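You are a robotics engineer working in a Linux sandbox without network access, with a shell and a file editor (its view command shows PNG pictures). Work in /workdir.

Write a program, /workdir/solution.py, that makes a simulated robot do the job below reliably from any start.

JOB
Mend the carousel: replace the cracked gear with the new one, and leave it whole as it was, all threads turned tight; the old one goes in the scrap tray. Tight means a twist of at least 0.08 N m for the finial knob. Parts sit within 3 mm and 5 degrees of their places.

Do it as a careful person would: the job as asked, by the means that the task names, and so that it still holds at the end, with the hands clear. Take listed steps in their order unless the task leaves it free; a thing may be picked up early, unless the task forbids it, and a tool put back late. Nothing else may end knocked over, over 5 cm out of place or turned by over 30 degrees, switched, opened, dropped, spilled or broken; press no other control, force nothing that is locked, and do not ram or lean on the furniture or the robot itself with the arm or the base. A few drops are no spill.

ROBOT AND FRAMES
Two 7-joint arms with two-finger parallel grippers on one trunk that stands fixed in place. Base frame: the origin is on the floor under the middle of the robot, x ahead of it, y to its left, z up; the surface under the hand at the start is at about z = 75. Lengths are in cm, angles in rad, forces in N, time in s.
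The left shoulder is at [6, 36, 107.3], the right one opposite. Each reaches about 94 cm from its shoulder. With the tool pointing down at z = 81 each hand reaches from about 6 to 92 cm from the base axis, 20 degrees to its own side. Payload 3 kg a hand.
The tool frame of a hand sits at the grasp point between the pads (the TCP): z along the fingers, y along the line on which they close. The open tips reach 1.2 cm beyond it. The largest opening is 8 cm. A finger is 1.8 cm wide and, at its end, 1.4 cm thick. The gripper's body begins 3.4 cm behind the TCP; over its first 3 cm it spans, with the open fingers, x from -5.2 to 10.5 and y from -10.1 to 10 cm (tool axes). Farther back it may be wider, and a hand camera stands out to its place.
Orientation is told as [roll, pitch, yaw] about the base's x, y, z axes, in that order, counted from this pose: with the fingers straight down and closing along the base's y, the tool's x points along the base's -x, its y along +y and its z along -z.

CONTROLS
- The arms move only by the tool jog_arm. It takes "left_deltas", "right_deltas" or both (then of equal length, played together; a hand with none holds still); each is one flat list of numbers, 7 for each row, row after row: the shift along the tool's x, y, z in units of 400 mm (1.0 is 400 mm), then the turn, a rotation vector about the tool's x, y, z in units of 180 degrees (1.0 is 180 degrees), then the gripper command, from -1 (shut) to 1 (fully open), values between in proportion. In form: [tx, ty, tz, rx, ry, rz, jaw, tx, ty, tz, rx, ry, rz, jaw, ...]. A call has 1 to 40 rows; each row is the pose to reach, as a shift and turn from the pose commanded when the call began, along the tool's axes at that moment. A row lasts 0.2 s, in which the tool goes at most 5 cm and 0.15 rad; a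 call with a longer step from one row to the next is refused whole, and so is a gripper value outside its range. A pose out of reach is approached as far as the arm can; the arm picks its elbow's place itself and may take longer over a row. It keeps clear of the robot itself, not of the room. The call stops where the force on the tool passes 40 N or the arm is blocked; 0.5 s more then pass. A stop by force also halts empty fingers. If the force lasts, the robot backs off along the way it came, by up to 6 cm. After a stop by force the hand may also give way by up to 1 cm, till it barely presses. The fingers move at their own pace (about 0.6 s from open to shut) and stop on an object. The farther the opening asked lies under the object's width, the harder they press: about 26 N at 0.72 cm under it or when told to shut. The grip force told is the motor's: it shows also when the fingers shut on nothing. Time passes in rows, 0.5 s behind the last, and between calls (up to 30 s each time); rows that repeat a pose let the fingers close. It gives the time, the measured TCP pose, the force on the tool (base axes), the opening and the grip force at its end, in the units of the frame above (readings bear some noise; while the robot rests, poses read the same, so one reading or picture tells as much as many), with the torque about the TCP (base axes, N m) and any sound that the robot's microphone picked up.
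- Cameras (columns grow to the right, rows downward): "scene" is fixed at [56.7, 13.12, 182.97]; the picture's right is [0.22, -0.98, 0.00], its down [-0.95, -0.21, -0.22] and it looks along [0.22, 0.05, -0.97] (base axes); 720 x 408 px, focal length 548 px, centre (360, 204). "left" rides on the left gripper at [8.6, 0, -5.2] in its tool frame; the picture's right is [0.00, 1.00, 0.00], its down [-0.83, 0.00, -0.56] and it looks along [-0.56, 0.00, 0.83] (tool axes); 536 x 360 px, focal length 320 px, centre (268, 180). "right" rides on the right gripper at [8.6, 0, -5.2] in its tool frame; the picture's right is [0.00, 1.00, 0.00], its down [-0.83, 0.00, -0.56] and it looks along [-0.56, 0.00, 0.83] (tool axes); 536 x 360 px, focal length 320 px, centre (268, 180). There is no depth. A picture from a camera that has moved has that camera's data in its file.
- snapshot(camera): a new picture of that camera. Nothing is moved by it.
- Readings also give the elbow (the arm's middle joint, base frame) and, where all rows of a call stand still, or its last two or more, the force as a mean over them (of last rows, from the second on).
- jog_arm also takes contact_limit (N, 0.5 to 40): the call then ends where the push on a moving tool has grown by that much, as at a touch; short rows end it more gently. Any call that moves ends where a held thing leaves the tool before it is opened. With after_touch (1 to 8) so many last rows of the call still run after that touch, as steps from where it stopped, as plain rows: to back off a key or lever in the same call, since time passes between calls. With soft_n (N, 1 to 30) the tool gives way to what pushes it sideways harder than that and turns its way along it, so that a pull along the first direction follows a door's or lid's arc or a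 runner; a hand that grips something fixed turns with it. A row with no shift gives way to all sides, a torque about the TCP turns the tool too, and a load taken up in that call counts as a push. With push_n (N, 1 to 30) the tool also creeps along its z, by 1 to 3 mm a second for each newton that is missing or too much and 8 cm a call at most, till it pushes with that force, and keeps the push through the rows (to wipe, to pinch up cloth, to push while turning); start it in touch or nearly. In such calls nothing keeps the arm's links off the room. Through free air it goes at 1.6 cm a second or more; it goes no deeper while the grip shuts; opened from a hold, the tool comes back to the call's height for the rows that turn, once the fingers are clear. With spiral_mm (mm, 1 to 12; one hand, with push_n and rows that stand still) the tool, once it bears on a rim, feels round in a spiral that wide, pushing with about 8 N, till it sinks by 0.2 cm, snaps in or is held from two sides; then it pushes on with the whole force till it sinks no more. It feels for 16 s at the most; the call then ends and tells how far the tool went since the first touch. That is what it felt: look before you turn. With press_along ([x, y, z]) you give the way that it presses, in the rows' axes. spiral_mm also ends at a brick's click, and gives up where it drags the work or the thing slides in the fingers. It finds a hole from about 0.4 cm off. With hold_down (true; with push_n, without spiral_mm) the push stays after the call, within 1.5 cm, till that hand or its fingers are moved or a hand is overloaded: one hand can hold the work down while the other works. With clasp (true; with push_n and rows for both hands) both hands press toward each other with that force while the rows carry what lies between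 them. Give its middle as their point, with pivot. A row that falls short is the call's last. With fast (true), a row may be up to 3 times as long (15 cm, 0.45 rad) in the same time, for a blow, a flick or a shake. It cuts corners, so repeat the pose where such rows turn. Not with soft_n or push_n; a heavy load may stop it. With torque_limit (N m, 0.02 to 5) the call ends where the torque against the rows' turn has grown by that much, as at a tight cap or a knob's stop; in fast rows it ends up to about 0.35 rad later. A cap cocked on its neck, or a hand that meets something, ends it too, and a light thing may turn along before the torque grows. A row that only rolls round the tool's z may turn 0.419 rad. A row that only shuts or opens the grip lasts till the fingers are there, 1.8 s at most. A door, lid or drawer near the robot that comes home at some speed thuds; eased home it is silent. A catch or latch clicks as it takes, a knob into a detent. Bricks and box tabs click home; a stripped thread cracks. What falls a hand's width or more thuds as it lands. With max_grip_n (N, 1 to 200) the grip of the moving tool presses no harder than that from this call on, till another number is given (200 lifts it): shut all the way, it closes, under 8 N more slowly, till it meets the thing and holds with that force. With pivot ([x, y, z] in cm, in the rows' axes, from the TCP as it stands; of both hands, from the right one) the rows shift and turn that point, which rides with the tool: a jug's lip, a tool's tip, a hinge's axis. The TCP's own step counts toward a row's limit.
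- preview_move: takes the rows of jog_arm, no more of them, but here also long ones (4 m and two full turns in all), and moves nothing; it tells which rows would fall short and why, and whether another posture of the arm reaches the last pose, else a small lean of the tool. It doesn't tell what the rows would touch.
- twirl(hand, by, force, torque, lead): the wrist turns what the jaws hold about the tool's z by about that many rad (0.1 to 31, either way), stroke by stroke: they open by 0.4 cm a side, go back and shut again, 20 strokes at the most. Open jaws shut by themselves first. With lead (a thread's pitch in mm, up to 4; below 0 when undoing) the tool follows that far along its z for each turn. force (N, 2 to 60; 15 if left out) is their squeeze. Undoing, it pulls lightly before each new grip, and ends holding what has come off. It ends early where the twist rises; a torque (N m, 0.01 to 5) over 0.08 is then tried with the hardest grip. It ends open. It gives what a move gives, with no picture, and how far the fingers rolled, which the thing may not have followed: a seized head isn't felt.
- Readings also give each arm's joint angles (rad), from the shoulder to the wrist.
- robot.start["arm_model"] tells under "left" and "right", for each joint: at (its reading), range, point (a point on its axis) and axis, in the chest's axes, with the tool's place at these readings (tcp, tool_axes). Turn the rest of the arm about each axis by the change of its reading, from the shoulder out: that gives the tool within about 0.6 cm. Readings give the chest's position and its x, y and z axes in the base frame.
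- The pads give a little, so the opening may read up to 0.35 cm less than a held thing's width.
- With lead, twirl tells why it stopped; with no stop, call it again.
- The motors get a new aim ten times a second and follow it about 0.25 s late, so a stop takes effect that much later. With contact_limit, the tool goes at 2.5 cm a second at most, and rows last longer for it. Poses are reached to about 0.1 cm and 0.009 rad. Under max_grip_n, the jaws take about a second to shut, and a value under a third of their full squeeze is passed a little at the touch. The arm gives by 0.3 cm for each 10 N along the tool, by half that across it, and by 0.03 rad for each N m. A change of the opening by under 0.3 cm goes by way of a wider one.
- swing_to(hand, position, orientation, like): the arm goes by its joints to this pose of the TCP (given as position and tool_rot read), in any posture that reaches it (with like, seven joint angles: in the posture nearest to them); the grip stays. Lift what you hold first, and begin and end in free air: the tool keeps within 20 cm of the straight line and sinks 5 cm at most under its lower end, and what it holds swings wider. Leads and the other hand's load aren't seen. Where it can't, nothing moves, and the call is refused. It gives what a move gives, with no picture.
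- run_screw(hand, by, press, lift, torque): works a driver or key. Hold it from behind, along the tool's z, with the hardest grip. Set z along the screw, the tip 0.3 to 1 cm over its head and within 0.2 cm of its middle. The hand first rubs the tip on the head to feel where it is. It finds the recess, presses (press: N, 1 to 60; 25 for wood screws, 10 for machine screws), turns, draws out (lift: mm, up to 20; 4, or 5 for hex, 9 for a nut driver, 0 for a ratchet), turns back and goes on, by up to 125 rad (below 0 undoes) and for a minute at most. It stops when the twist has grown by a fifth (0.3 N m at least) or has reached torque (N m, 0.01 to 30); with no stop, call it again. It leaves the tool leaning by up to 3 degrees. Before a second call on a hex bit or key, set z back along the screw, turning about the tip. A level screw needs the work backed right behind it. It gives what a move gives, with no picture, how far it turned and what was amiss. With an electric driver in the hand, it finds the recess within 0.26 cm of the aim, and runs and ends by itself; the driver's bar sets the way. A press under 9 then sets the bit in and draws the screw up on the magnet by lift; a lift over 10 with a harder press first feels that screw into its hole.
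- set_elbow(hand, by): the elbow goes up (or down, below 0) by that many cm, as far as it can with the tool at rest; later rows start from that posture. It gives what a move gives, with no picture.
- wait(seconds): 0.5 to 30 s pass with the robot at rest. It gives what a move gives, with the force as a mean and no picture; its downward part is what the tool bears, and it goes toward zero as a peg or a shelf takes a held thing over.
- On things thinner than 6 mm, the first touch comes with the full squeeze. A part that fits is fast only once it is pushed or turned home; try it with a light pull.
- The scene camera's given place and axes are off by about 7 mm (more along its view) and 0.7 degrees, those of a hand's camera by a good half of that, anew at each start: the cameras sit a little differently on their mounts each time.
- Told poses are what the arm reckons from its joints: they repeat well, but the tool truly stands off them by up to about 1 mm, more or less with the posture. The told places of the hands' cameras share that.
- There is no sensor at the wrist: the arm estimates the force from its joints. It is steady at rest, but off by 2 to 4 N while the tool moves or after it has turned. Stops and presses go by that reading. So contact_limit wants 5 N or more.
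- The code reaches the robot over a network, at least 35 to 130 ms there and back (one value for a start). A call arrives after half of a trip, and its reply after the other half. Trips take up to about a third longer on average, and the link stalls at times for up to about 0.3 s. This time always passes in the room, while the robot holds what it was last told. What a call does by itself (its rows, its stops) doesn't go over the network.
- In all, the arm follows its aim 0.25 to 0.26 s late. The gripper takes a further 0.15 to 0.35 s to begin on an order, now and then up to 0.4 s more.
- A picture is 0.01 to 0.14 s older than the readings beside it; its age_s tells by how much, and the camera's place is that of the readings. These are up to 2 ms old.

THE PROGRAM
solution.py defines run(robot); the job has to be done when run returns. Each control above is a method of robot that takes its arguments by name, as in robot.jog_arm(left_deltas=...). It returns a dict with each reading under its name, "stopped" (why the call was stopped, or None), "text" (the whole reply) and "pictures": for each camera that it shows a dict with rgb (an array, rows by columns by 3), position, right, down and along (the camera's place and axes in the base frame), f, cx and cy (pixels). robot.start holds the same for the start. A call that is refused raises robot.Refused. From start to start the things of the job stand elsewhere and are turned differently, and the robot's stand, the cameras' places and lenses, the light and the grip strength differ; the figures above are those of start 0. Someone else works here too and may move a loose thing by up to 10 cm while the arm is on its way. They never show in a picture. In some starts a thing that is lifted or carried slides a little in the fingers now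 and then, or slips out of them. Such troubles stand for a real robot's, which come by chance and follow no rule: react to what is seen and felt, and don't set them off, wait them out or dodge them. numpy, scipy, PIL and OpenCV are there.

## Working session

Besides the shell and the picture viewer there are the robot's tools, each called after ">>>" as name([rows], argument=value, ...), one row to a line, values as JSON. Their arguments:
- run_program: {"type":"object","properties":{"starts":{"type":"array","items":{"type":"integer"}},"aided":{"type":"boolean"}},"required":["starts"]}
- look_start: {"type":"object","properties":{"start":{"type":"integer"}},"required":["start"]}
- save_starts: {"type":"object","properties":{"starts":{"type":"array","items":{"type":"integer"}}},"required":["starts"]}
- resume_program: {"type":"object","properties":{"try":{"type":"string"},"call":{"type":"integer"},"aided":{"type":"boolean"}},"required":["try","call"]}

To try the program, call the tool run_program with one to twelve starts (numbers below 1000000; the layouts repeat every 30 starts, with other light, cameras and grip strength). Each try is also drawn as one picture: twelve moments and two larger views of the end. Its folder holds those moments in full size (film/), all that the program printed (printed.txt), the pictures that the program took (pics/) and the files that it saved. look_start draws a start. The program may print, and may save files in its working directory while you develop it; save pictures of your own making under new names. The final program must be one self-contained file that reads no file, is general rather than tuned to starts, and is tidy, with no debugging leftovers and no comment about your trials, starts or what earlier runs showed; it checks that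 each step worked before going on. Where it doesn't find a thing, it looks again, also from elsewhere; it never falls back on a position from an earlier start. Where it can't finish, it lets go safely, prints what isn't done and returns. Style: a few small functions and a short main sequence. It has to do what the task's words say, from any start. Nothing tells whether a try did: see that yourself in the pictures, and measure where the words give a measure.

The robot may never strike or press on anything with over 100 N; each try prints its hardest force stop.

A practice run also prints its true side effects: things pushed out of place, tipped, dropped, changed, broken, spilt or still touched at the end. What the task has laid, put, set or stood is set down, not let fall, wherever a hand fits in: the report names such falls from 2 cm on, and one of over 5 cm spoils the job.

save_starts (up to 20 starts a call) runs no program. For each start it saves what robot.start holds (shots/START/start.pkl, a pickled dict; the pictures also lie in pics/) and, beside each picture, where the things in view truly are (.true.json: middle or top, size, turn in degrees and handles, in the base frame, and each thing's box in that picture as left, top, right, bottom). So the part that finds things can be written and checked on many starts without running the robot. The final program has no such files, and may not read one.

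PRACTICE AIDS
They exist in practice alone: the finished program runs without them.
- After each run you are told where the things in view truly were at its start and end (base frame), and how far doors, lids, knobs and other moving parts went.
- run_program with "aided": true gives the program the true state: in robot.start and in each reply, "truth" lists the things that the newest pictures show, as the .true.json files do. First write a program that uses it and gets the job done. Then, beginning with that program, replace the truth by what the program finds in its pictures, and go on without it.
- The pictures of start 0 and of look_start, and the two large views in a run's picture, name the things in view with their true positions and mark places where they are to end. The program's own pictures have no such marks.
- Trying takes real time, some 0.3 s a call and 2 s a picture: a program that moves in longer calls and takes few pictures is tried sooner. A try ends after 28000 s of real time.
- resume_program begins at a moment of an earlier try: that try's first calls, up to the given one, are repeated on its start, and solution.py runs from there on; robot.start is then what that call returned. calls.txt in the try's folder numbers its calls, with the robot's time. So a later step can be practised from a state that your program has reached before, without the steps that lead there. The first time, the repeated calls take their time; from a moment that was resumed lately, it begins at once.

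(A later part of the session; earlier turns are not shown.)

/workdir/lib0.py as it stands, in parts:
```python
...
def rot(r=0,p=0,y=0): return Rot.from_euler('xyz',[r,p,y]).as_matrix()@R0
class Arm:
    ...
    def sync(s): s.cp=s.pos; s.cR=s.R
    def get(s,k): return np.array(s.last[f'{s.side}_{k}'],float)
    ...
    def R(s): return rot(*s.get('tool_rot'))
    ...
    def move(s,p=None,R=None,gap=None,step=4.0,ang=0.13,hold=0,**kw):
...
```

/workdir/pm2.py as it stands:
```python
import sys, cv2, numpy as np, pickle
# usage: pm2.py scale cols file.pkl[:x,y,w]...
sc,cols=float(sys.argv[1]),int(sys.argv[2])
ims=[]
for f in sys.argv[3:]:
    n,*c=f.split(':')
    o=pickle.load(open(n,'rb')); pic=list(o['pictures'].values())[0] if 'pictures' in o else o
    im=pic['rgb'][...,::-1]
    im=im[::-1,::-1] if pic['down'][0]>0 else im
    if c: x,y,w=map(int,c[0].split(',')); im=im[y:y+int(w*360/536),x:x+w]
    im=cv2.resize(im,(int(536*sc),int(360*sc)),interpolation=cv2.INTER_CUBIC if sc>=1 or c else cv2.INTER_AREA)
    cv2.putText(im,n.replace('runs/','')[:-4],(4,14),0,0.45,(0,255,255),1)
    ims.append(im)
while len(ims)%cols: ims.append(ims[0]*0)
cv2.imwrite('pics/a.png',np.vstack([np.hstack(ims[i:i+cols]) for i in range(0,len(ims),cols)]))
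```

View /workdir/pics/a.png

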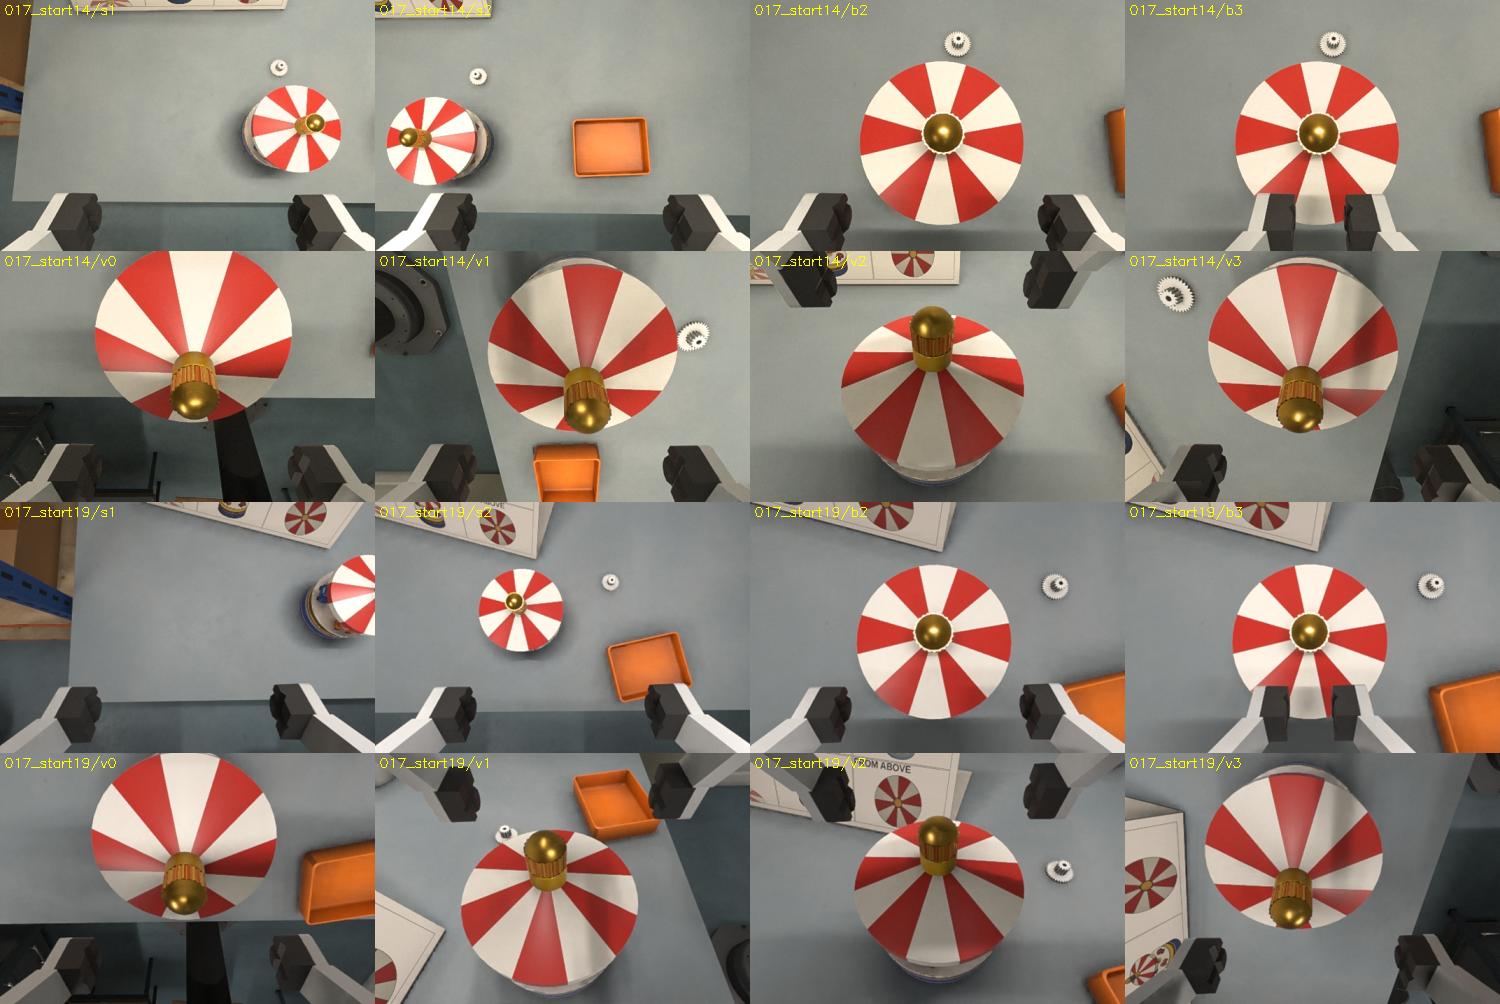

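```bash
cd /workdir; python - <<'E'
import pickle
o=pickle.load(open('runs/017_start14/v1.pkl','rb'))
p=o['pictures']['left']
print({k:v for k,v in p.items() if k!='rgb'}); print(o['pos'],o['R'],o['gap'])
for t in o['truth']: print(t)
print(o['text'])
E
python pm2.py 1.4 2 runs/017_start14/v2.pkl runs/017_start14/v2.pkl:120,150,180 runs/017_start14/b2.pkl runs/017_start14/b2.pkl:150,80,180; grep -h -E "^     " runs/010_start0/printed.txt | head -30 | cut -c1-330
```

```text
{'position': array([73.88, 29.61, 98.7 ]), 'right': array([1.e+00, 3.e-04, 7.e-04]), 'down': array([-1.000e-04, -8.281e-01,  5.607e-01]), 'along': array([ 7.000e-04, -5.607e-01, -8.281e-01]), 'f': 320.0, 'cx': 268.0, 'cy': 180.0, 'age_s': 0.034}
[73.84 20.92 93.48] [[-0.00179632  0.99999639  0.0019964 ]
 [ 0.99999639  0.00179232  0.00200358]
 [ 0.002       0.00199999 -0.999996  ]] 8.0
{'name': 'carousel base', 'centre': [74.8, 20.9, 82.2], 'size': [11.6, 11.6, 14.3], 'yaw': -48.0, 'tilt': 0, 'foot_top_z': [75.0, 89.3]}
{'name': 'base lid', 'centre': [74.8, 20.9, 78.6], 'size': [11.6, 11.6, 2.0], 'yaw': -48.0, 'tilt': 0, 'foot_top_z': [77.6, 79.6]}
{'name': 'car platform', 'centre': [74.8, 20.9, 82.8], 'size': [12.0, 12.0, 6.1], 'yaw': -48.0, 'tilt': 0, 'foot_top_z': [79.7, 85.8]}
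{'name': 'striped canopy', 'centre': [74.8, 20.9, 86.5], 'size': [12.4, 12.4, 4.2], 'yaw': -48.0, 'tilt': 0, 'foot_top_z': [84.4, 88.6]}
{'name': 'new gear', 'centre': [87.8, 18.8, 75.9], 'size': [3.1, 3.1, 1.8], 'yaw': -109.0, 'tilt': 0, 'foot_top_z': [75.0, 76.8]}
{'name': 'finial knob', 'centre': [74.8, 20.9, 89.8], 'size': [2.4, 2.4, 2.1], 'yaw': -48.0, 'tilt': 0, 'foot_top_z': [88.7, 90.8]}
{'name': 'scrap tray', 'top': [74.4, -6.0, 75.4], 'size': [12.0, 9.0], 'yaw': -87.0}
{'name': 'scrap tray', 'centre': [74.4, -6.0, 76.5], 'size': [13.0, 10.0, 3.0], 'yaw': -87.0, 'tilt': 0, 'foot_top_z': [75.0, 78.0]}
{'name': 'leaflet', 'centre': [109.5, 38.1, 88.3], 'size': [42.0, 19.3, 26.5], 'yaw': -89.0, 'tilt': 0, 'foot_top_z': [75.0, 101.5]}
taken
     carouse [75.7, 21.4, 82.2] y-51 t0 | base li [88.3, 36.9, 76.0] y-51 t0
     carouse [75.7, 21.4, 82.2] y-51 t0 | base li [88.2, 36.8, 96.5] y-51 t0
     carouse [75.7, 21.4, 82.2] y-51 t0 | base li [75.7, 21.4, 90.8] y-51 t0
     carouse [75.7, 21.4, 82.2] y-51 t0 | base li [75.7, 21.4, 78.6] y-51 t0
     carouse [75.7, 21.4, 82.2] y-51 t0 | base li [75.7, 21.4, 78.6] y-51 t0
     carouse [75.7, 21.4, 82.2] y-51 t0 | car pla [90.3, 24.3, 78.1] y-50 t0
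     carouse [75.7, 21.4, 82.2] y-51 t0 | car pla [90.3, 24.2, 97.0] y-50 t0
     carouse [75.7, 21.4, 82.2] y-51 t0 | car pla [75.8, 21.3, 93.0] y-50 t0
     carouse [75.7, 21.3, 82.2] y-50 t0 | car pla [75.8, 21.4, 86.5] y-50 t0
     carouse [75.7, 21.8, 82.2] y-43 t0 | car pla [75.7, 21.8, 82.8] y-50 t0
     carouse [75.7, 21.8, 82.2] y-43 t0 | car pla [75.7, 21.8, 82.8] y-50 t0
     carouse [75.7, 21.8, 82.2] y-43 t0 | striped [84.5, 54.3, 77.1] y-52 t0
     carouse [75.7, 21.8, 82.2] y-43 t0 | striped [84.4, 54.1, 95.8] y-51 t0
     carouse [75.7, 21.8, 82.2] y-43 t0 | striped [75.6, 21.5, 92.0] y-51 t0
     carouse [75.7, 21.8, 82.2] y-43 t0 | striped [75.6, 21.5, 90.0] y-51 t0
     carouse [75.7, 21.8, 82.2] y-43 t0 | striped [75.7, 21.9, 86.5] y-51 t0
     carouse [75.7, 21.8, 82.2] y-43 t0 | striped [75.7, 21.9, 86.5] y-51 t0
     carouse [75.7, 21.8, 82.2] y-43 t0 | finial  [80.0, 39.0, 76.1] y66 t0
     carouse [75.7, 21.8, 82.2] y-43 t0 | finial  [80.0, 39.0, 94.7] y66 t0
     carouse [75.7, 21.8, 82.2] y-43 t0 | finial  [75.7, 21.4, 90.8] y169 t0
     carouse [75.7, 21.8, 82.2] y-43 t0 | finial  [75.7, 21.4, 90.4] y169 t0
                                                                                                                                                                                                                                                                                                                                          
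```

View /workdir/pics/a.png

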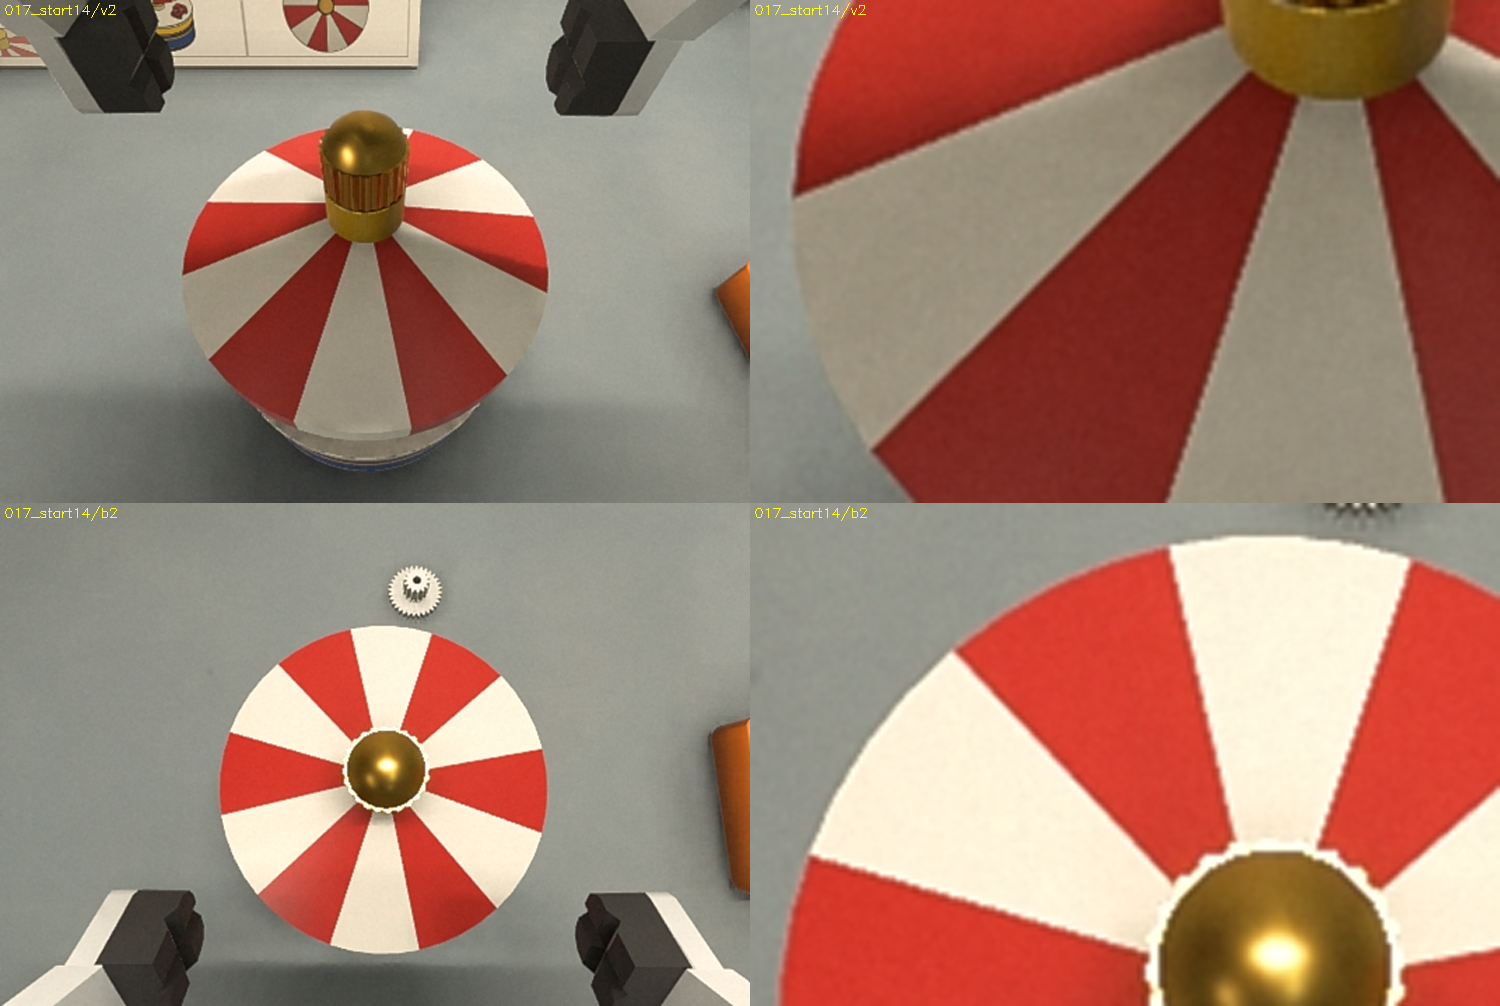

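```bash
cd /workdir; cat > cal0.py <<'E'
import numpy as np, cv2, pickle, sys, time
from scipy.optimize import least_squares
from scipy.ndimage import map_coordinates, gaussian_filter1d
from scipy.spatial.transform import Rotation as Rot
np.set_printoptions(suppress=True,precision=3,linewidth=200)
def load(f):
    o=pickle.load(open(f,'rb')); p=list(o['pictures'].values())[0]
    p['A']=np.array([p['right'],p['down'],p['along']]); p['truth']={t['name']:t for t in o.get('truth',[]) if 'centre' in t}
    im=p['rgb'].astype(np.float32); p['red']=im[...,0]-im[...,1]; p['o']=o
    return p
def project(v,P,m):
    l=Rot.from_rotvec(m[3:6]).apply((P-v['position'])@v['A'].T+m[:3])
    q=l[:,:2]/l[:,2:]
    if len(m)>6: q=q*(1+m[6]+m[7]*(q**2).sum(1,keepdims=True))
    return q*v['f']+[v['cx']-.5,v['cy']-.5]
def canopy(R=6.2,slope=0.6):
    P=[]
    for k in range(6):
        a0,a1=k*np.pi/3,k*np.pi/3+np.pi/6
        for r in np.linspace(2.0,5.8,8): P+=[((r,a0),(r+.01,a0)),((r,a1),(r-.01,a1))]
        for a in np.linspace(a0+.07,a1-.07,7): P+=[((R,a),(R,a+.002))]
    P=np.array(P); r,a=P[...,0],P[...,1]
    return np.stack([r*np.cos(a),r*np.sin(a),(6.2-r)*slope],-1)
def place(M,x): return Rot.from_rotvec([0,0,x[3]]).apply(M.reshape(-1,3)).reshape(M.shape)+x[:3]
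def edges(v,W,m,reach):
    a,b=project(v,W[:,0],m),project(v,W[:,1],m)
    t=(b-a)/np.linalg.norm(b-a,axis=1,keepdims=True); n=np.c_[-t[:,1],t[:,0]]
    s=np.arange(-reach-2,reach+2.01,.25)
    q=a[:,None]+s[None,:,None]*n[:,None]
    prof=map_coordinates(v['red'],[q[...,1],q[...,0]],order=1,cval=np.nan)
    g=np.nan_to_num(-gaussian_filter1d(prof,4,axis=1,order=1,mode='nearest',truncate=2.5))[:,8:-8]*4
    k=g.argmax(1); ok=(g.max(1)>6)&(k>0)&(k<g.shape[1]-1)
    return ok,(a+s[8+k][:,None]*n)[ok],n[ok]
def calib(views,x,shape=(6.2,.6),free_shape=False,lens=False,prior=(0.3,0.006)):
    nm=8 if lens else 6
    p=np.r_[x,np.zeros(nm),shape if free_shape else []]
    M0=canopy(*shape)
    for reach in (16,10,5,3,2):
        W=place(canopy(*p[-2:]) if free_shape else M0,p)
        E=[edges(v,W,p[4:4+nm],reach) for v in views]
        def res(p):
            W=place(canopy(*p[-2:]) if free_shape else M0,p)[:,0]
            return np.concatenate([((project(v,W[ok],p[4:4+nm])-q)*n).sum(1) for v,(ok,q,n) in zip(views,E)]+[p[4:7]/prior[0]*.3,p[7:10]/prior[1]*.3])
        r=least_squares(res,p,loss='soft_l1',f_scale=reach/6); p=r.x
    return p,np.median(abs(r.fun)),len(r.fun)
def yaw0(v,c,z):
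    a=np.linspace(0,2*np.pi,180,endpoint=False); q=project(v,np.c_[c[0]+5*np.cos(a),c[1]+5*np.sin(a),a*0+z],np.zeros(6))
    s=map_coordinates(v['red'],[q[:,1],q[:,0]],order=1)
    return np.angle((s*np.exp(6j*a)).sum())/6-np.pi/12
if __name__=='__main__':
  for s in (1,2,7,9,12,14,15,19,21,28):
    V={n:load(f'runs/017_start{s}/{n}.pkl') for n in 'b1 b2 v0 v1 v2 v3'.split()}
    t=V['b1']['truth']['striped canopy']; c=np.array(t['centre'])
    x=np.r_[c[:2],84.5,yaw0(V['b1'],c,85.2)]
    t0=time.time()
    p,e,n=calib(list(V.values()),x,free_shape=True,lens=True)
    print(s,p[:2]-c[:2],p[2].round(3),round((np.degrees(p[3])-t['yaw']+30)%60-30,1),'mount',p[4:7],np.degrees(p[7:10]).round(2),'lens',p[10:12],'shape',p[-2:],round(e,2),n,round(time.time()-t0,1))
E
python cal0.py
```

```text
1 [ 0.022 -0.098] 85.287 0.4 mount [ 0.171  0.034 -0.188] [-0.16 -0.14  0.36] lens [-0.025 -0.015] shape [6.365 0.358] 0.5 772 0.2
2 [-0.063 -0.121] 85.43 0.5 mount [-0.016  0.33   0.475] [-0.37 -0.24  0.97] lens [-0.034 -0.022] shape [6.407 0.359] 0.56 743 0.2
7 [0.093 0.027] 85.456 -0.0 mount [-0.042 -0.339 -0.064] [-0.3  -0.32  0.27] lens [-0.025 -0.016] shape [6.348 0.358] 0.49 769 0.3
9 [0.099 0.088] 85.399 0.5 mount [-0.02  -0.069  0.054] [-0.26 -0.21 -0.03] lens [-0.022 -0.012] shape [6.339 0.359] 0.46 770 0.2
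12 [ 0.111 -0.063] 85.462 -0.0 mount [ 0.234 -0.137  0.634] [-0.14 -0.19  0.1 ] lens [-0.026  0.   ] shape [6.344 0.356] 0.48 778 0.2
14 [0.04  0.094] 85.4 0.4 mount [ 0.295 -0.352 -0.774] [-0.36  0.14  0.49] lens [-0.012 -0.007] shape [6.297 0.363] 0.27 767 0.2
15 [ 0.047 -0.029] 85.512 0.0 mount [ 0.019 -0.145 -0.121] [-0.18  0.27  0.37] lens [-0.014 -0.005] shape [6.27 0.36] 0.26 771 0.2
19 [-0.043  0.045] 85.338 -0.1 mount [-0.078 -0.418  0.08 ] [-0.13 -0.29 -0.94] lens [-0.015 -0.031] shape [6.291 0.361] 0.49 773 0.2
21 [ 0.111 -0.081] 85.397 -0.2 mount [-0.238 -0.085  0.021] [ 0.1  -0.25  0.66] lens [-0.022 -0.002] shape [6.347 0.356] 0.47 777 0.2
28 [ 0.103 -0.014] 85.449 0.6 mount [ 0.157 -0.23  -0.053] [-0.13 -0.36 -0.31] lens [-0.014 -0.014] shape [6.274 0.359] 0.26 768 0.2
```

```bash
cd /workdir; cat > cal1.py <<'E'
from cal0 import *
ims=[]
for s in (2,14):
    V={n:load(f'runs/017_start{s}/{n}.pkl') for n in 'b1 b2 v0 v1 v2 v3'.split()}
    t=V['b1']['truth']['striped canopy']; c=np.array(t['centre'])
    x=np.r_[c[:2],85.4,yaw0(V['b1'],c,85.8)]
    p,e,n=calib(list(V.values()),x,shape=(6.2,.36),free_shape=True)
    print(p,e)
    for k in ('b2','v1','v2'):
        v=V[k]; W=place(canopy(*p[-2:]),p); ok,q,nn=edges(v,W,p[4:10],4); a=project(v,W[ok,0],p[4:10])
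        im=cv2.resize(v['rgb'][...,::-1],None,fx=1.6,fy=1.6,interpolation=cv2.INTER_CUBIC)
        for u,w in zip(a,q):
            cv2.line(im,tuple(((u+.5)*1.6).astype(int)),tuple(((u+.5+(w-u)*10)*1.6).astype(int)),(0,255,0),1); cv2.circle(im,tuple(((u+.5)*1.6).astype(int)),1,(255,0,0),-1)
        ims.append(im[40:540,180:680])
cv2.imwrite('pics/a.png',np.vstack([np.hstack(ims[:3]),np.hstack(ims[3:])]))
E
python cal1.py
```

```text
[68.901  5.277 85.435 -0.253 -0.008  0.316  0.499 -0.002 -0.004  0.016  6.161  0.373] 0.5279734796355843
[74.826 20.995 85.403  0.217  0.292 -0.347 -0.759 -0.005  0.002  0.008  6.211  0.367] 0.2667993470470008
```

View /workdir/pics/a.png

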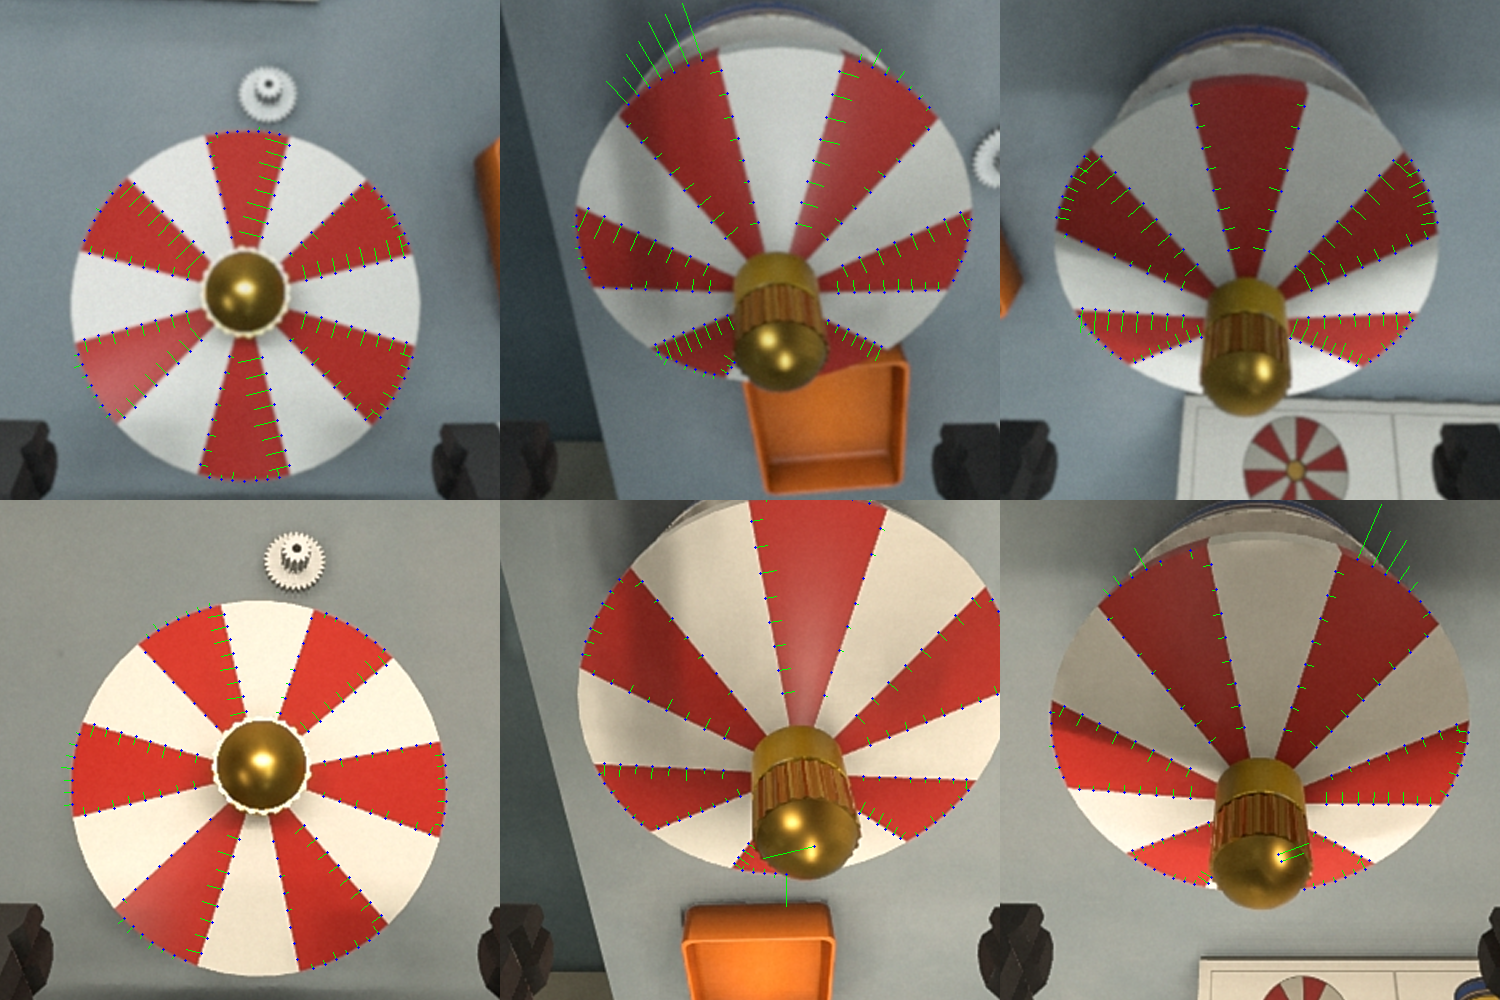

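```bash
cd /workdir; cat > cal0.py <<'E'
import numpy as np, cv2, pickle, sys, time
from scipy.optimize import least_squares
from scipy.ndimage import map_coordinates, gaussian_filter1d
from scipy.spatial.transform import Rotation as Rot
np.set_printoptions(suppress=True,precision=3,linewidth=200)
def load(f):
    o=pickle.load(open(f,'rb')); p=list(o['pictures'].values())[0]
    p['A']=np.array([p['right'],p['down'],p['along']]); p['truth']={t['name']:t for t in o.get('truth',[]) if 'centre' in t}
    im=(p['rgb'].astype(np.float32)/255)**2.2*255; p['red']=im[...,0]-im[...,1]; p['o']=o
    return p
def project(v,P,m):
    l=Rot.from_rotvec(m[3:6]).apply((P-v['position'])@v['A'].T+m[:3])
    q=l[:,:2]/l[:,2:]
    if len(m)>6: q=q*(1+m[6]+m[7]*(q**2).sum(1,keepdims=True))
    return q*v['f']+[v['cx']-.5,v['cy']-.5]
def canopy(R=6.2,slope=0.6):
    P=[]
    for k in range(6):
        a0,a1=k*np.pi/3,k*np.pi/3+np.pi/6
        for r in np.linspace(2.0,5.8,8): P+=[((r,a0),(r+.01,a0)),((r,a1),(r-.01,a1))]
        for a in np.linspace(a0+.07,a1-.07,7): P+=[((R,a),(R,a+.002))]
    P=np.array(P); r,a=P[...,0],P[...,1]
    return np.stack([r*np.cos(a),r*np.sin(a),(6.2-r)*slope],-1)
RIM=np.tile(np.arange(23)>=16,6)
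def place(M,x): return Rot.from_rotvec([0,0,x[3]]).apply(M.reshape(-1,3)).reshape(M.shape)+x[:3]
def edges(v,W,m,reach):
    a,b=project(v,W[:,0],m),project(v,W[:,1],m)
    side=(np.cross(W[:,1]-W[:,0],[0,0,1])*(v['position']-W[:,0])).sum(1)>0
    t=(b-a)/np.linalg.norm(b-a,axis=1,keepdims=True); n=np.c_[-t[:,1],t[:,0]]
    s=np.arange(-reach-2,reach+2.01,.25)
    q=a[:,None]+s[None,:,None]*n[:,None]
    prof=map_coordinates(v['red'],[q[...,1],q[...,0]],order=1,cval=np.nan)
    g=np.nan_to_num(-gaussian_filter1d(prof,4,axis=1,order=1,mode='nearest',truncate=2.5))[:,8:-8]*4
    k=g.argmax(1); ok=(g.max(1)>2)&(k>0)&(k<g.shape[1]-1)&~(side&RIM)
    return ok,(a+s[8+k][:,None]*n)[ok],n[ok]
def calib(views,x,shape=(6.2,.6),free_shape=False,lens=False,prior=(0.3,0.006),m0=None):
    nm=8 if lens else 6
    p=np.r_[x,np.zeros(nm),shape if free_shape else []]
    mm=np.zeros(6) if m0 is None else m0
    p[4:10]=mm
    M0=canopy(*shape)
    for reach in (16,10,5,3,2):
        W=place(canopy(*p[-2:]) if free_shape else M0,p)
        E=[edges(v,W,p[4:4+nm],reach) for v in views]
        def res(p):
            W=place(canopy(*p[-2:]) if free_shape else M0,p)[:,0]
            return np.concatenate([((project(v,W[ok],p[4:4+nm])-q)*n).sum(1) for v,(ok,q,n) in zip(views,E)]+[(p[4:7]-mm[:3])/prior[0]*.3,(p[7:10]-mm[3:])/prior[1]*.3])
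        r=least_squares(res,p,loss='soft_l1',f_scale=reach/6); p=r.x
    return p,np.median(abs(r.fun)),len(r.fun)
def yaw0(v,c,z):
    a=np.linspace(0,2*np.pi,180,endpoint=False); q=project(v,np.c_[c[0]+5*np.cos(a),c[1]+5*np.sin(a),a*0+z],np.zeros(6))
    s=map_coordinates(v['red'],[q[:,1],q[:,0]],order=1)
    return np.angle((s*np.exp(6j*a)).sum())/6-np.pi/12
if __name__=='__main__':
 for lens in (True,False):
  for s in (1,2,7,9,12,14,15,19,21,28):
    V={n:load(f'runs/017_start{s}/{n}.pkl') for n in 'b1 b2 v0 v1 v2 v3'.split()}
    t=V['b1']['truth']['striped canopy']; c=np.array(t['centre'])
    x=np.r_[c[:2],85.4,yaw0(V['b1'],c,85.8)]
    t0=time.time()
    p,e,n=calib(list(V.values()),x,(6.2,.36),free_shape=True,lens=lens)
    print(s,p[:2]-c[:2],p[2].round(3),round((np.degrees(p[3])-t['yaw']+30)%60-30,1),'mount',p[4:7],np.degrees(p[7:10]).round(2),'lens',p[10:-2],'shape',p[-2:],round(e,2),n,round(time.time()-t0,1))
    if not lens:
        print('     per view',' '.join(str((calib([v],p[:4],p[-2:],prior=(1e-5,1e-7),m0=p[4:10])[0][:3]-p[:3]).round(2)) for v in V.values()))
E
python cal0.py
```

```text
1 [ 0.01  -0.104] 85.312 0.4 mount [ 0.169  0.036 -0.225] [-0.04 -0.14  0.45] lens [-0.008 -0.034] shape [6.263 0.355] 0.48 737 0.3
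2 [-0.081 -0.126] 85.446 0.5 mount [-0.008  0.343  0.454] [-0.16 -0.27  0.95] lens [-0.013 -0.024] shape [6.264 0.359] 0.26 725 0.3
7 [0.086 0.031] 85.467 -0.1 mount [-0.054 -0.32  -0.09 ] [-0.2  -0.28  0.2 ] lens [-0.017 -0.024] shape [6.303 0.355] 0.48 745 0.3
9 [0.085 0.081] 85.416 0.5 mount [-0.014 -0.057  0.049] [-0.11 -0.22 -0.05] lens [-0.004 -0.018] shape [6.225 0.358] 0.5 746 0.3
12 [ 0.088 -0.066] 85.495 0.0 mount [ 0.24  -0.12   0.703] [ 0.05 -0.22  0.17] lens [-0.     0.001] shape [6.2   0.354] 0.26 747 0.3
14 [0.02  0.094] 85.423 0.4 mount [ 0.272 -0.342 -0.738] [-0.21  0.19  0.46] lens [0.005 0.007] shape [6.183 0.366] 0.35 737 0.3
15 [ 0.033 -0.026] 85.514 0.1 mount [ 0.011 -0.138 -0.253] [-0.05  0.3   0.38] lens [ 0.   -0.03] shape [6.165 0.358] 0.27 736 0.3
19 [-0.047  0.04 ] 85.36 -0.0 mount [-0.097 -0.392  0.093] [-0.03 -0.24 -0.84] lens [-0.008 -0.029] shape [6.256 0.352] 0.49 747 0.3
21 [ 0.098 -0.079] 85.418 -0.2 mount [-0.247 -0.078 -0.048] [ 0.2  -0.21  0.73] lens [-0.012 -0.022] shape [6.279 0.353] 0.25 736 0.3
28 [ 0.082 -0.015] 85.484 0.6 mount [ 0.167 -0.203  0.033] [ 0.08 -0.39 -0.37] lens [0.009 0.007] shape [6.132 0.353] 0.79 744 0.3
1 [ 0.003 -0.105] 85.333 0.4 mount [ 0.172  0.032 -0.086] [-0.   -0.16  0.44] lens [] shape [6.223 0.355] 0.48 737 0.2
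     per view [ 0.01 -0.01 -0.  ] [-0.    0.01 -0.02] [ 0.01 -0.01 -0.01] [-0.01  0.02  0.02] [-0.03 -0.    0.05] [-0.01  0.02 -0.02]
2 [-0.092 -0.125] 85.458 0.5 mount [-0.006  0.341  0.526] [-0.07 -0.27  0.96] lens [] shape [6.179 0.363] 0.26 723 0.3
     per view [-0.   -0.02  0.01] [ 0.    0.03 -0.03] [ 0.01 -0.01  0.01] [0.   0.01 0.02] [-0.   -0.    0.01] [-0.01  0.01 -0.02]
7 [0.072 0.031] 85.483 -0.1 mount [-0.053 -0.315  0.032] [-0.1  -0.27  0.2 ] lens [] shape [6.204 0.356] 0.48 745 0.2
     per view [ 0.    0.01 -0.01] [-0.   -0.01 -0.02] [ 0.01  0.02 -0.03] [ 0.   -0.01  0.03] [-0.02 -0.01  0.02] [-0.03 -0.03  0.04]
9 [0.08  0.081] 85.425 0.5 mount [-0.014 -0.064  0.123] [-0.1  -0.22 -0.04] lens [] shape [6.205 0.359] 0.5 746 0.1
     per view [ 0.01 -0.01 -0.01] [-0.    0.01 -0.03] [ 0.   -0.02 -0.01] [-0.02  0.06  0.02] [-0.01 -0.01  0.05] [-0.    0.01  0.01]
12 [ 0.088 -0.066] 85.495 0.0 mount [ 0.24  -0.119  0.701] [ 0.05 -0.23  0.17] lens [] shape [6.198 0.354] 0.26 746 0.2
     per view [0.   0.02 0.  ] [ 0.   -0.03 -0.05] [0.   0.02 0.02] [ 0.02 -0.   -0.  ] [-0.03 -0.01  0.02] [ 0.    0.01 -0.01]
14 [0.026 0.094] 85.416 0.4 mount [ 0.273 -0.343 -0.766] [-0.25  0.19  0.5 ] lens [] shape [6.217 0.365] 0.39 736 0.2
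     per view [-0.01 -0.02 -0.01] [0.   0.02 0.  ] [ 0.   -0.01  0.01] [ 0.01 -0.   -0.01] [-0.02 -0.01  0.01] [ 0.    0.01 -0.  ]
15 [ 0.032 -0.027] 85.527 0.0 mount [ 0.01  -0.141 -0.133] [-0.06  0.29  0.38] lens [] shape [6.179 0.359] 0.26 736 0.1
     per view [-0.   -0.    0.01] [ 0.    0.   -0.02] [-0.    0.   -0.02] [-0.   -0.01  0.01] [-0.03 -0.01  0.03] [-0.01 -0.    0.02]
19 [-0.056  0.04 ] 85.379 -0.0 mount [-0.091 -0.397  0.218] [-0.   -0.25 -0.85] lens [] shape [6.216 0.352] 0.5 747 0.1
     per view [ 0.01 -0.01 -0.  ] [-0.    0.01 -0.02] [-0.01 -0.04 -0.06] [-0.02 -0.   -0.  ] [-0.09  0.02  0.08] [-0.    0.02  0.04]
21 [ 0.085 -0.079] 85.43 -0.1 mount [-0.245 -0.079  0.04 ] [ 0.26 -0.2   0.76] lens [] shape [6.204 0.356] 0.25 737 0.1
     per view [0.   0.01 0.  ] [-0.   -0.02 -0.02] [0.   0.01 0.01] [-0.02  0.01  0.02] [-0.    0.03  0.02] [ 0.01 -0.   -0.02]
28 [ 0.092 -0.016] 85.48 0.6 mount [ 0.169 -0.206  0.015] [ 0.01 -0.39 -0.37] lens [] shape [6.189 0.35 ] 0.77 744 0.2
     per view [-0.    0.01  0.02] [ 0.   -0.01 -0.02] [-0.01  0.   -0.02] [-0.    0.01  0.  ] [-0.06  0.01  0.06] [ 0.   -0.02  0.02]
```

```bash
cd /workdir
ls runs/006_start0 runs/007_start0 runs/008_start0 runs/009_start0 runs/010_start0 | tr '\n' ' '
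```

```text
runs/006_start0: a0.pkl a1.pkl a10.pkl a11.pkl a12.pkl a13.pkl a2.pkl a3.pkl a4.pkl a5.pkl a6.pkl a7.pkl a8.pkl a9.pkl b1.pkl b10.pkl b11.pkl b12.pkl b2.pkl b4.pkl b5.pkl b6.pkl b8.pkl calls.txt film film.png pics printed.txt solution.py  runs/007_start0: a10.pkl a11.pkl a12.pkl a13.pkl a8.pkl a9.pkl b0.pkl b10.pkl b12.pkl b13.pkl b14.pkl b8.pkl calls.txt film film.png pics pk.pkl printed.txt solution.py  runs/008_start0: a10.pkl a11.pkl a12.pkl a13.pkl a14.pkl a15.pkl a16.pkl a17.pkl a18.pkl a19.pkl a20.pkl a8.pkl a9.pkl calls.txt film film.png pics pk.pkl printed.txt solution.py  runs/009_start0: a0.pkl a1.pkl a2.pkl a3.pkl a4.pkl a5.pkl a7.pkl a8.pkl calls.txt film film.png pics printed.txt solution.py  runs/010_start0: calls.txt canopy0.pkl canopy1.pkl canopy2.pkl canopy3.pkl canopy4.pkl canopy5.pkl f0.pkl f1.pkl f2.pkl f3.pkl film film.png lid0.pkl lid1.pkl lid2.pkl lid3.pkl lid5.pkl pics platform0.pkl platform1.pkl platform2.pkl platform3.pkl platform4.pkl platform5.pkl printed.txt solution.py 
```

```bash
cd /workdir; python pm2.py 0.7 4 runs/010_start0/{lid0,lid1,lid2,lid5,platform0,platform1,platform5,canopy0,canopy1,canopy5,f0,f1}.pkl runs/008_start0/a{8,10,13,16,18,20}.pkl runs/009_start0/a{4,8}.pkl
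```

```text
(no output)
```

View /workdir/pics/a.png

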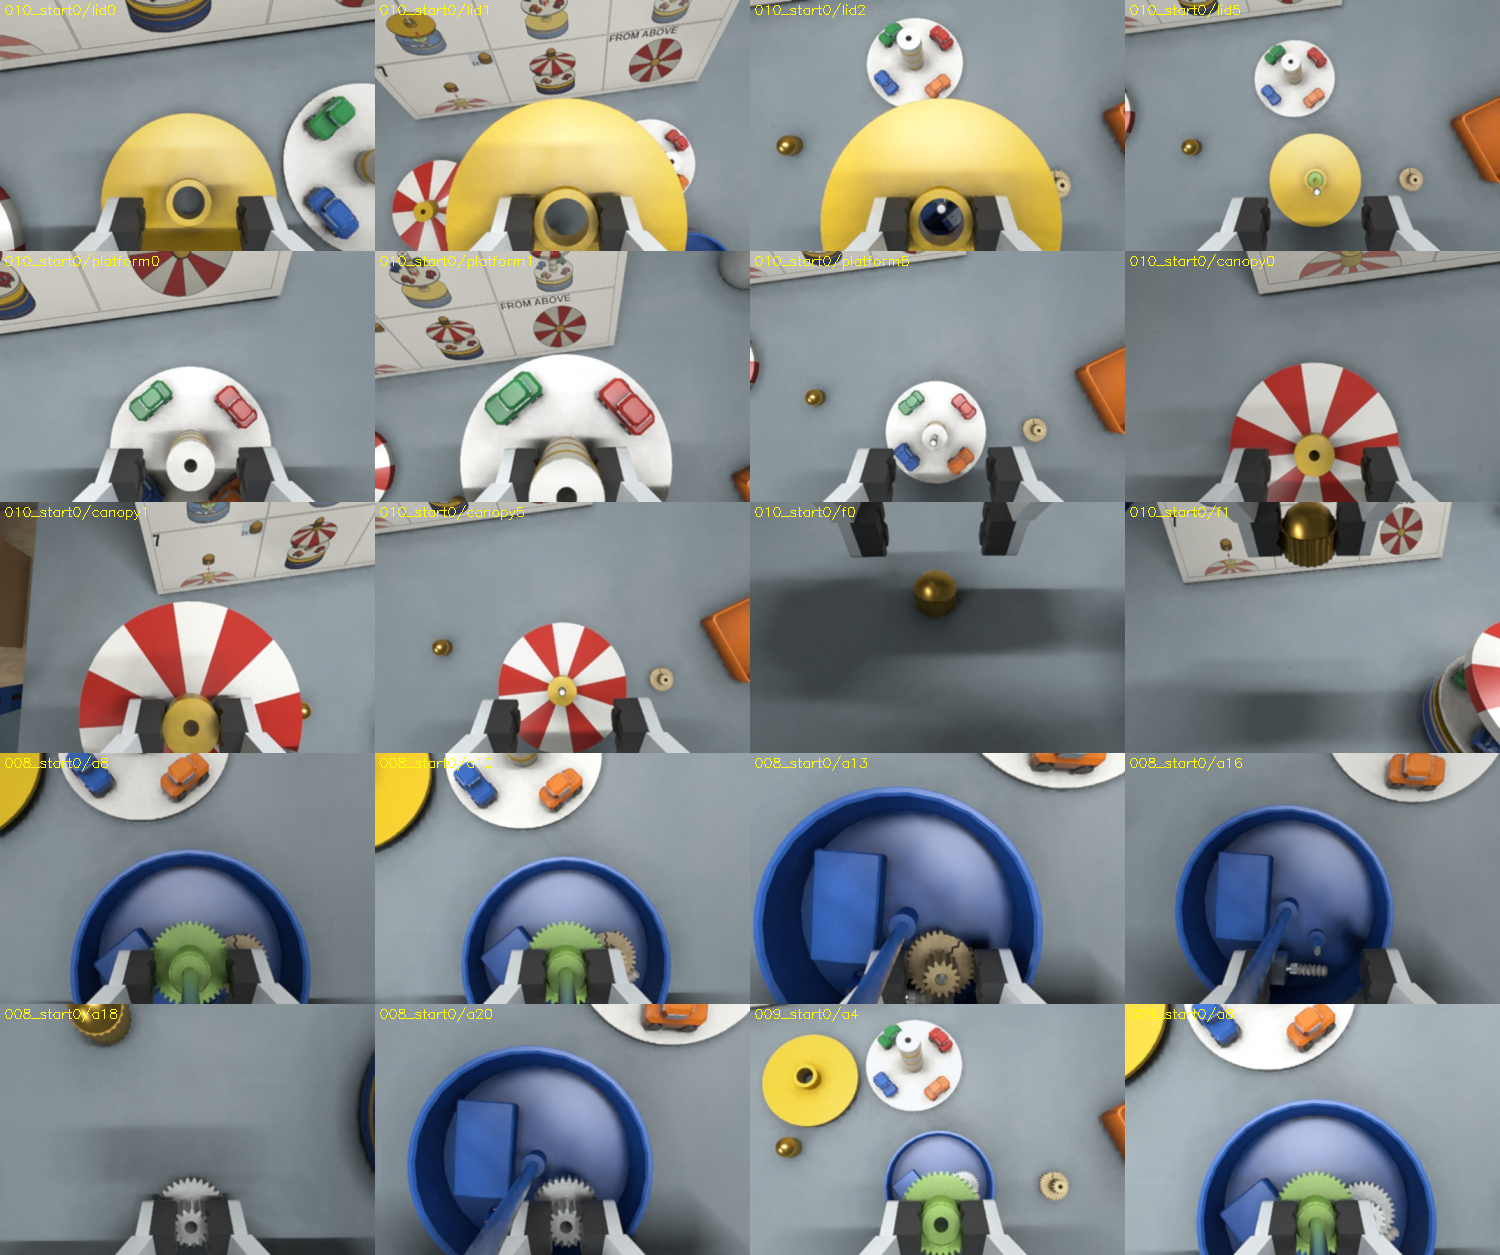

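```bash
cd /workdir; grep -h -i -E "twirl" runs/*/printed.txt | cut -c1-420 | head -12; cat lib0.py > solution.py; cat >> solution.py <<'E'
def frame(lean,heading): return Rot.from_euler('xyz',[np.pi,-lean,heading]).as_matrix()
def run(robot):
    L=Arm(robot,'left'); Rr=Arm(robot,'right')
    Rr.move([44,-46,108],rot(0,0,1.6)); Rr.move(R=frame(.73,0))
    L.last=Rr.last
    L.move([44,46,108],rot(0,0,-1.6)); L.move(R=frame(.73,0))
    robot.snapshot(camera='scene')
    L.move([70,30,100])
    def prev(p,R):
        d=L.R.T@(np.array(p)-L.pos); w=Rot.from_matrix(L.R.T@R).as_rotvec()
        o=robot.preview_move(left_deltas=[float(x) for x in list(d/40)+list(w/np.pi)+[1]])
        print(p,{k:v for k,v in o.items() if k!='pictures'})
    prev([80,30,78],frame(.52,0)); prev([97,30,78],frame(.52,0)); prev([80,30,78],frame(.52,-1.4))
    for p in ([80,15,97],[66,40,95],[88,30,96]):
        L.sync(); L.move(p,frame(.73,0))
        for k in range(2): L.sync(); L.move(p,frame(.73,0))
    for k in range(2): L.sync(); L.move(L.pos+[.04,-.04,0],frame(.73,0))
E
```

```text
twirl t 93.8 p [75.52 21.29 90.33] rot [-0.004 -0.007  1.756] F [0.9 2.2 1.2] T [-0.21 -0.23  0.31] gap 3.75 g 0.0 stop None ['fingers rolled: -14.312', 'strokes: 6']
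twirl t 174.3 p [75.62 21.47 90.62] rot [ 0.009 -0.007  1.752] F [-1.   2.5  1.2] T [-0.21 -0.41  0.18] gap 3.75 g 0.0 stop None ['fingers rolled: -15.708', 'strokes: 6']
twirl t 243.2 p [75.61 21.41 91.27] rot [ 0.007  0.01  -0.161] F [-0.3  0.7 -1.3] T [-0.07  0.09  0.07] gap 2.32 g 25.8 stop it has come off its thread and is still held ['fingers rolled: -10.647', 'strokes: 6', 'stopped: it has come off its thread and is still held']
twirl t 658.8 p [75.81 21.82 90.1 ] rot [ 0.004 -0.002 -0.046] F [ 0.2 -2.4 -0.7] T [ 0.18  0.38 -0.24] gap 3.75 g 0.0 the twist at the wrist rose to the torque asked for ['fingers rolled: 1.082', 'strokes: 4', 'stopped: the twist at the wrist rose to the torque asked for']
twirl t 676.1 p [75.8  21.82 90.06] rot [-0.002  0.002 -2.081] F [ 1.4 -5.2 -2.1] T [ 0.48  0.89 -0.65] gap 3.72 g 0.1 the twist at the wrist rose to the torque asked for ['fingers rolled: 1.868', 'strokes: 3', 'stopped: the twist at the wrist rose to the torque asked for']
twirl t 689.3 p [75.81 21.84 90.06] rot [-0.002  0.002 -2.255] F [ 0.4 -5.2 -1.5] T [ 0.41  0.88 -0.56] gap 3.72 g 0.2 the twist at the wrist rose to the torque asked for ['fingers rolled: 0.035', 'strokes: 2', 'stopped: the twist at the wrist rose to the torque asked for']
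twirl t 718.2 p [75.71 21.8  90.05] rot [ 0.     0.009 -0.529] F [-0.1 -3.8 -1.3] T [ 0.48  0.43 -0.4 ] gap 3.67 g 0.0 the twist at the wrist rose to the torque asked for ['fingers rolled: 2.356', 'strokes: 4', 'stopped: the twist at the wrist rose to the torque asked for']
twirl t 761.1 p [75.51 21.5  90.07] rot [-0.01  -0.002 -2.236] F [ 0.6 -6.7 -1.9] T [ 0.45  1.05 -0.73] gap 0.0 g 18.6 the grip shut on nothing ['fingers rolled: 5.986', 'strokes: 4', 'stopped: the grip shut on nothing']
twirl t 763.3 p [75.51 21.5  90.07] rot [-0.01  -0.002 -2.236] F [ 0.5 -6.7 -1.9] T [ 0.43  1.04 -0.76] gap 0.0 g 18.6 the jaws are shut, and hold nothing ['fingers rolled: 0.0', 'strokes: 0', 'stopped: the jaws are shut, and hold nothing']
```

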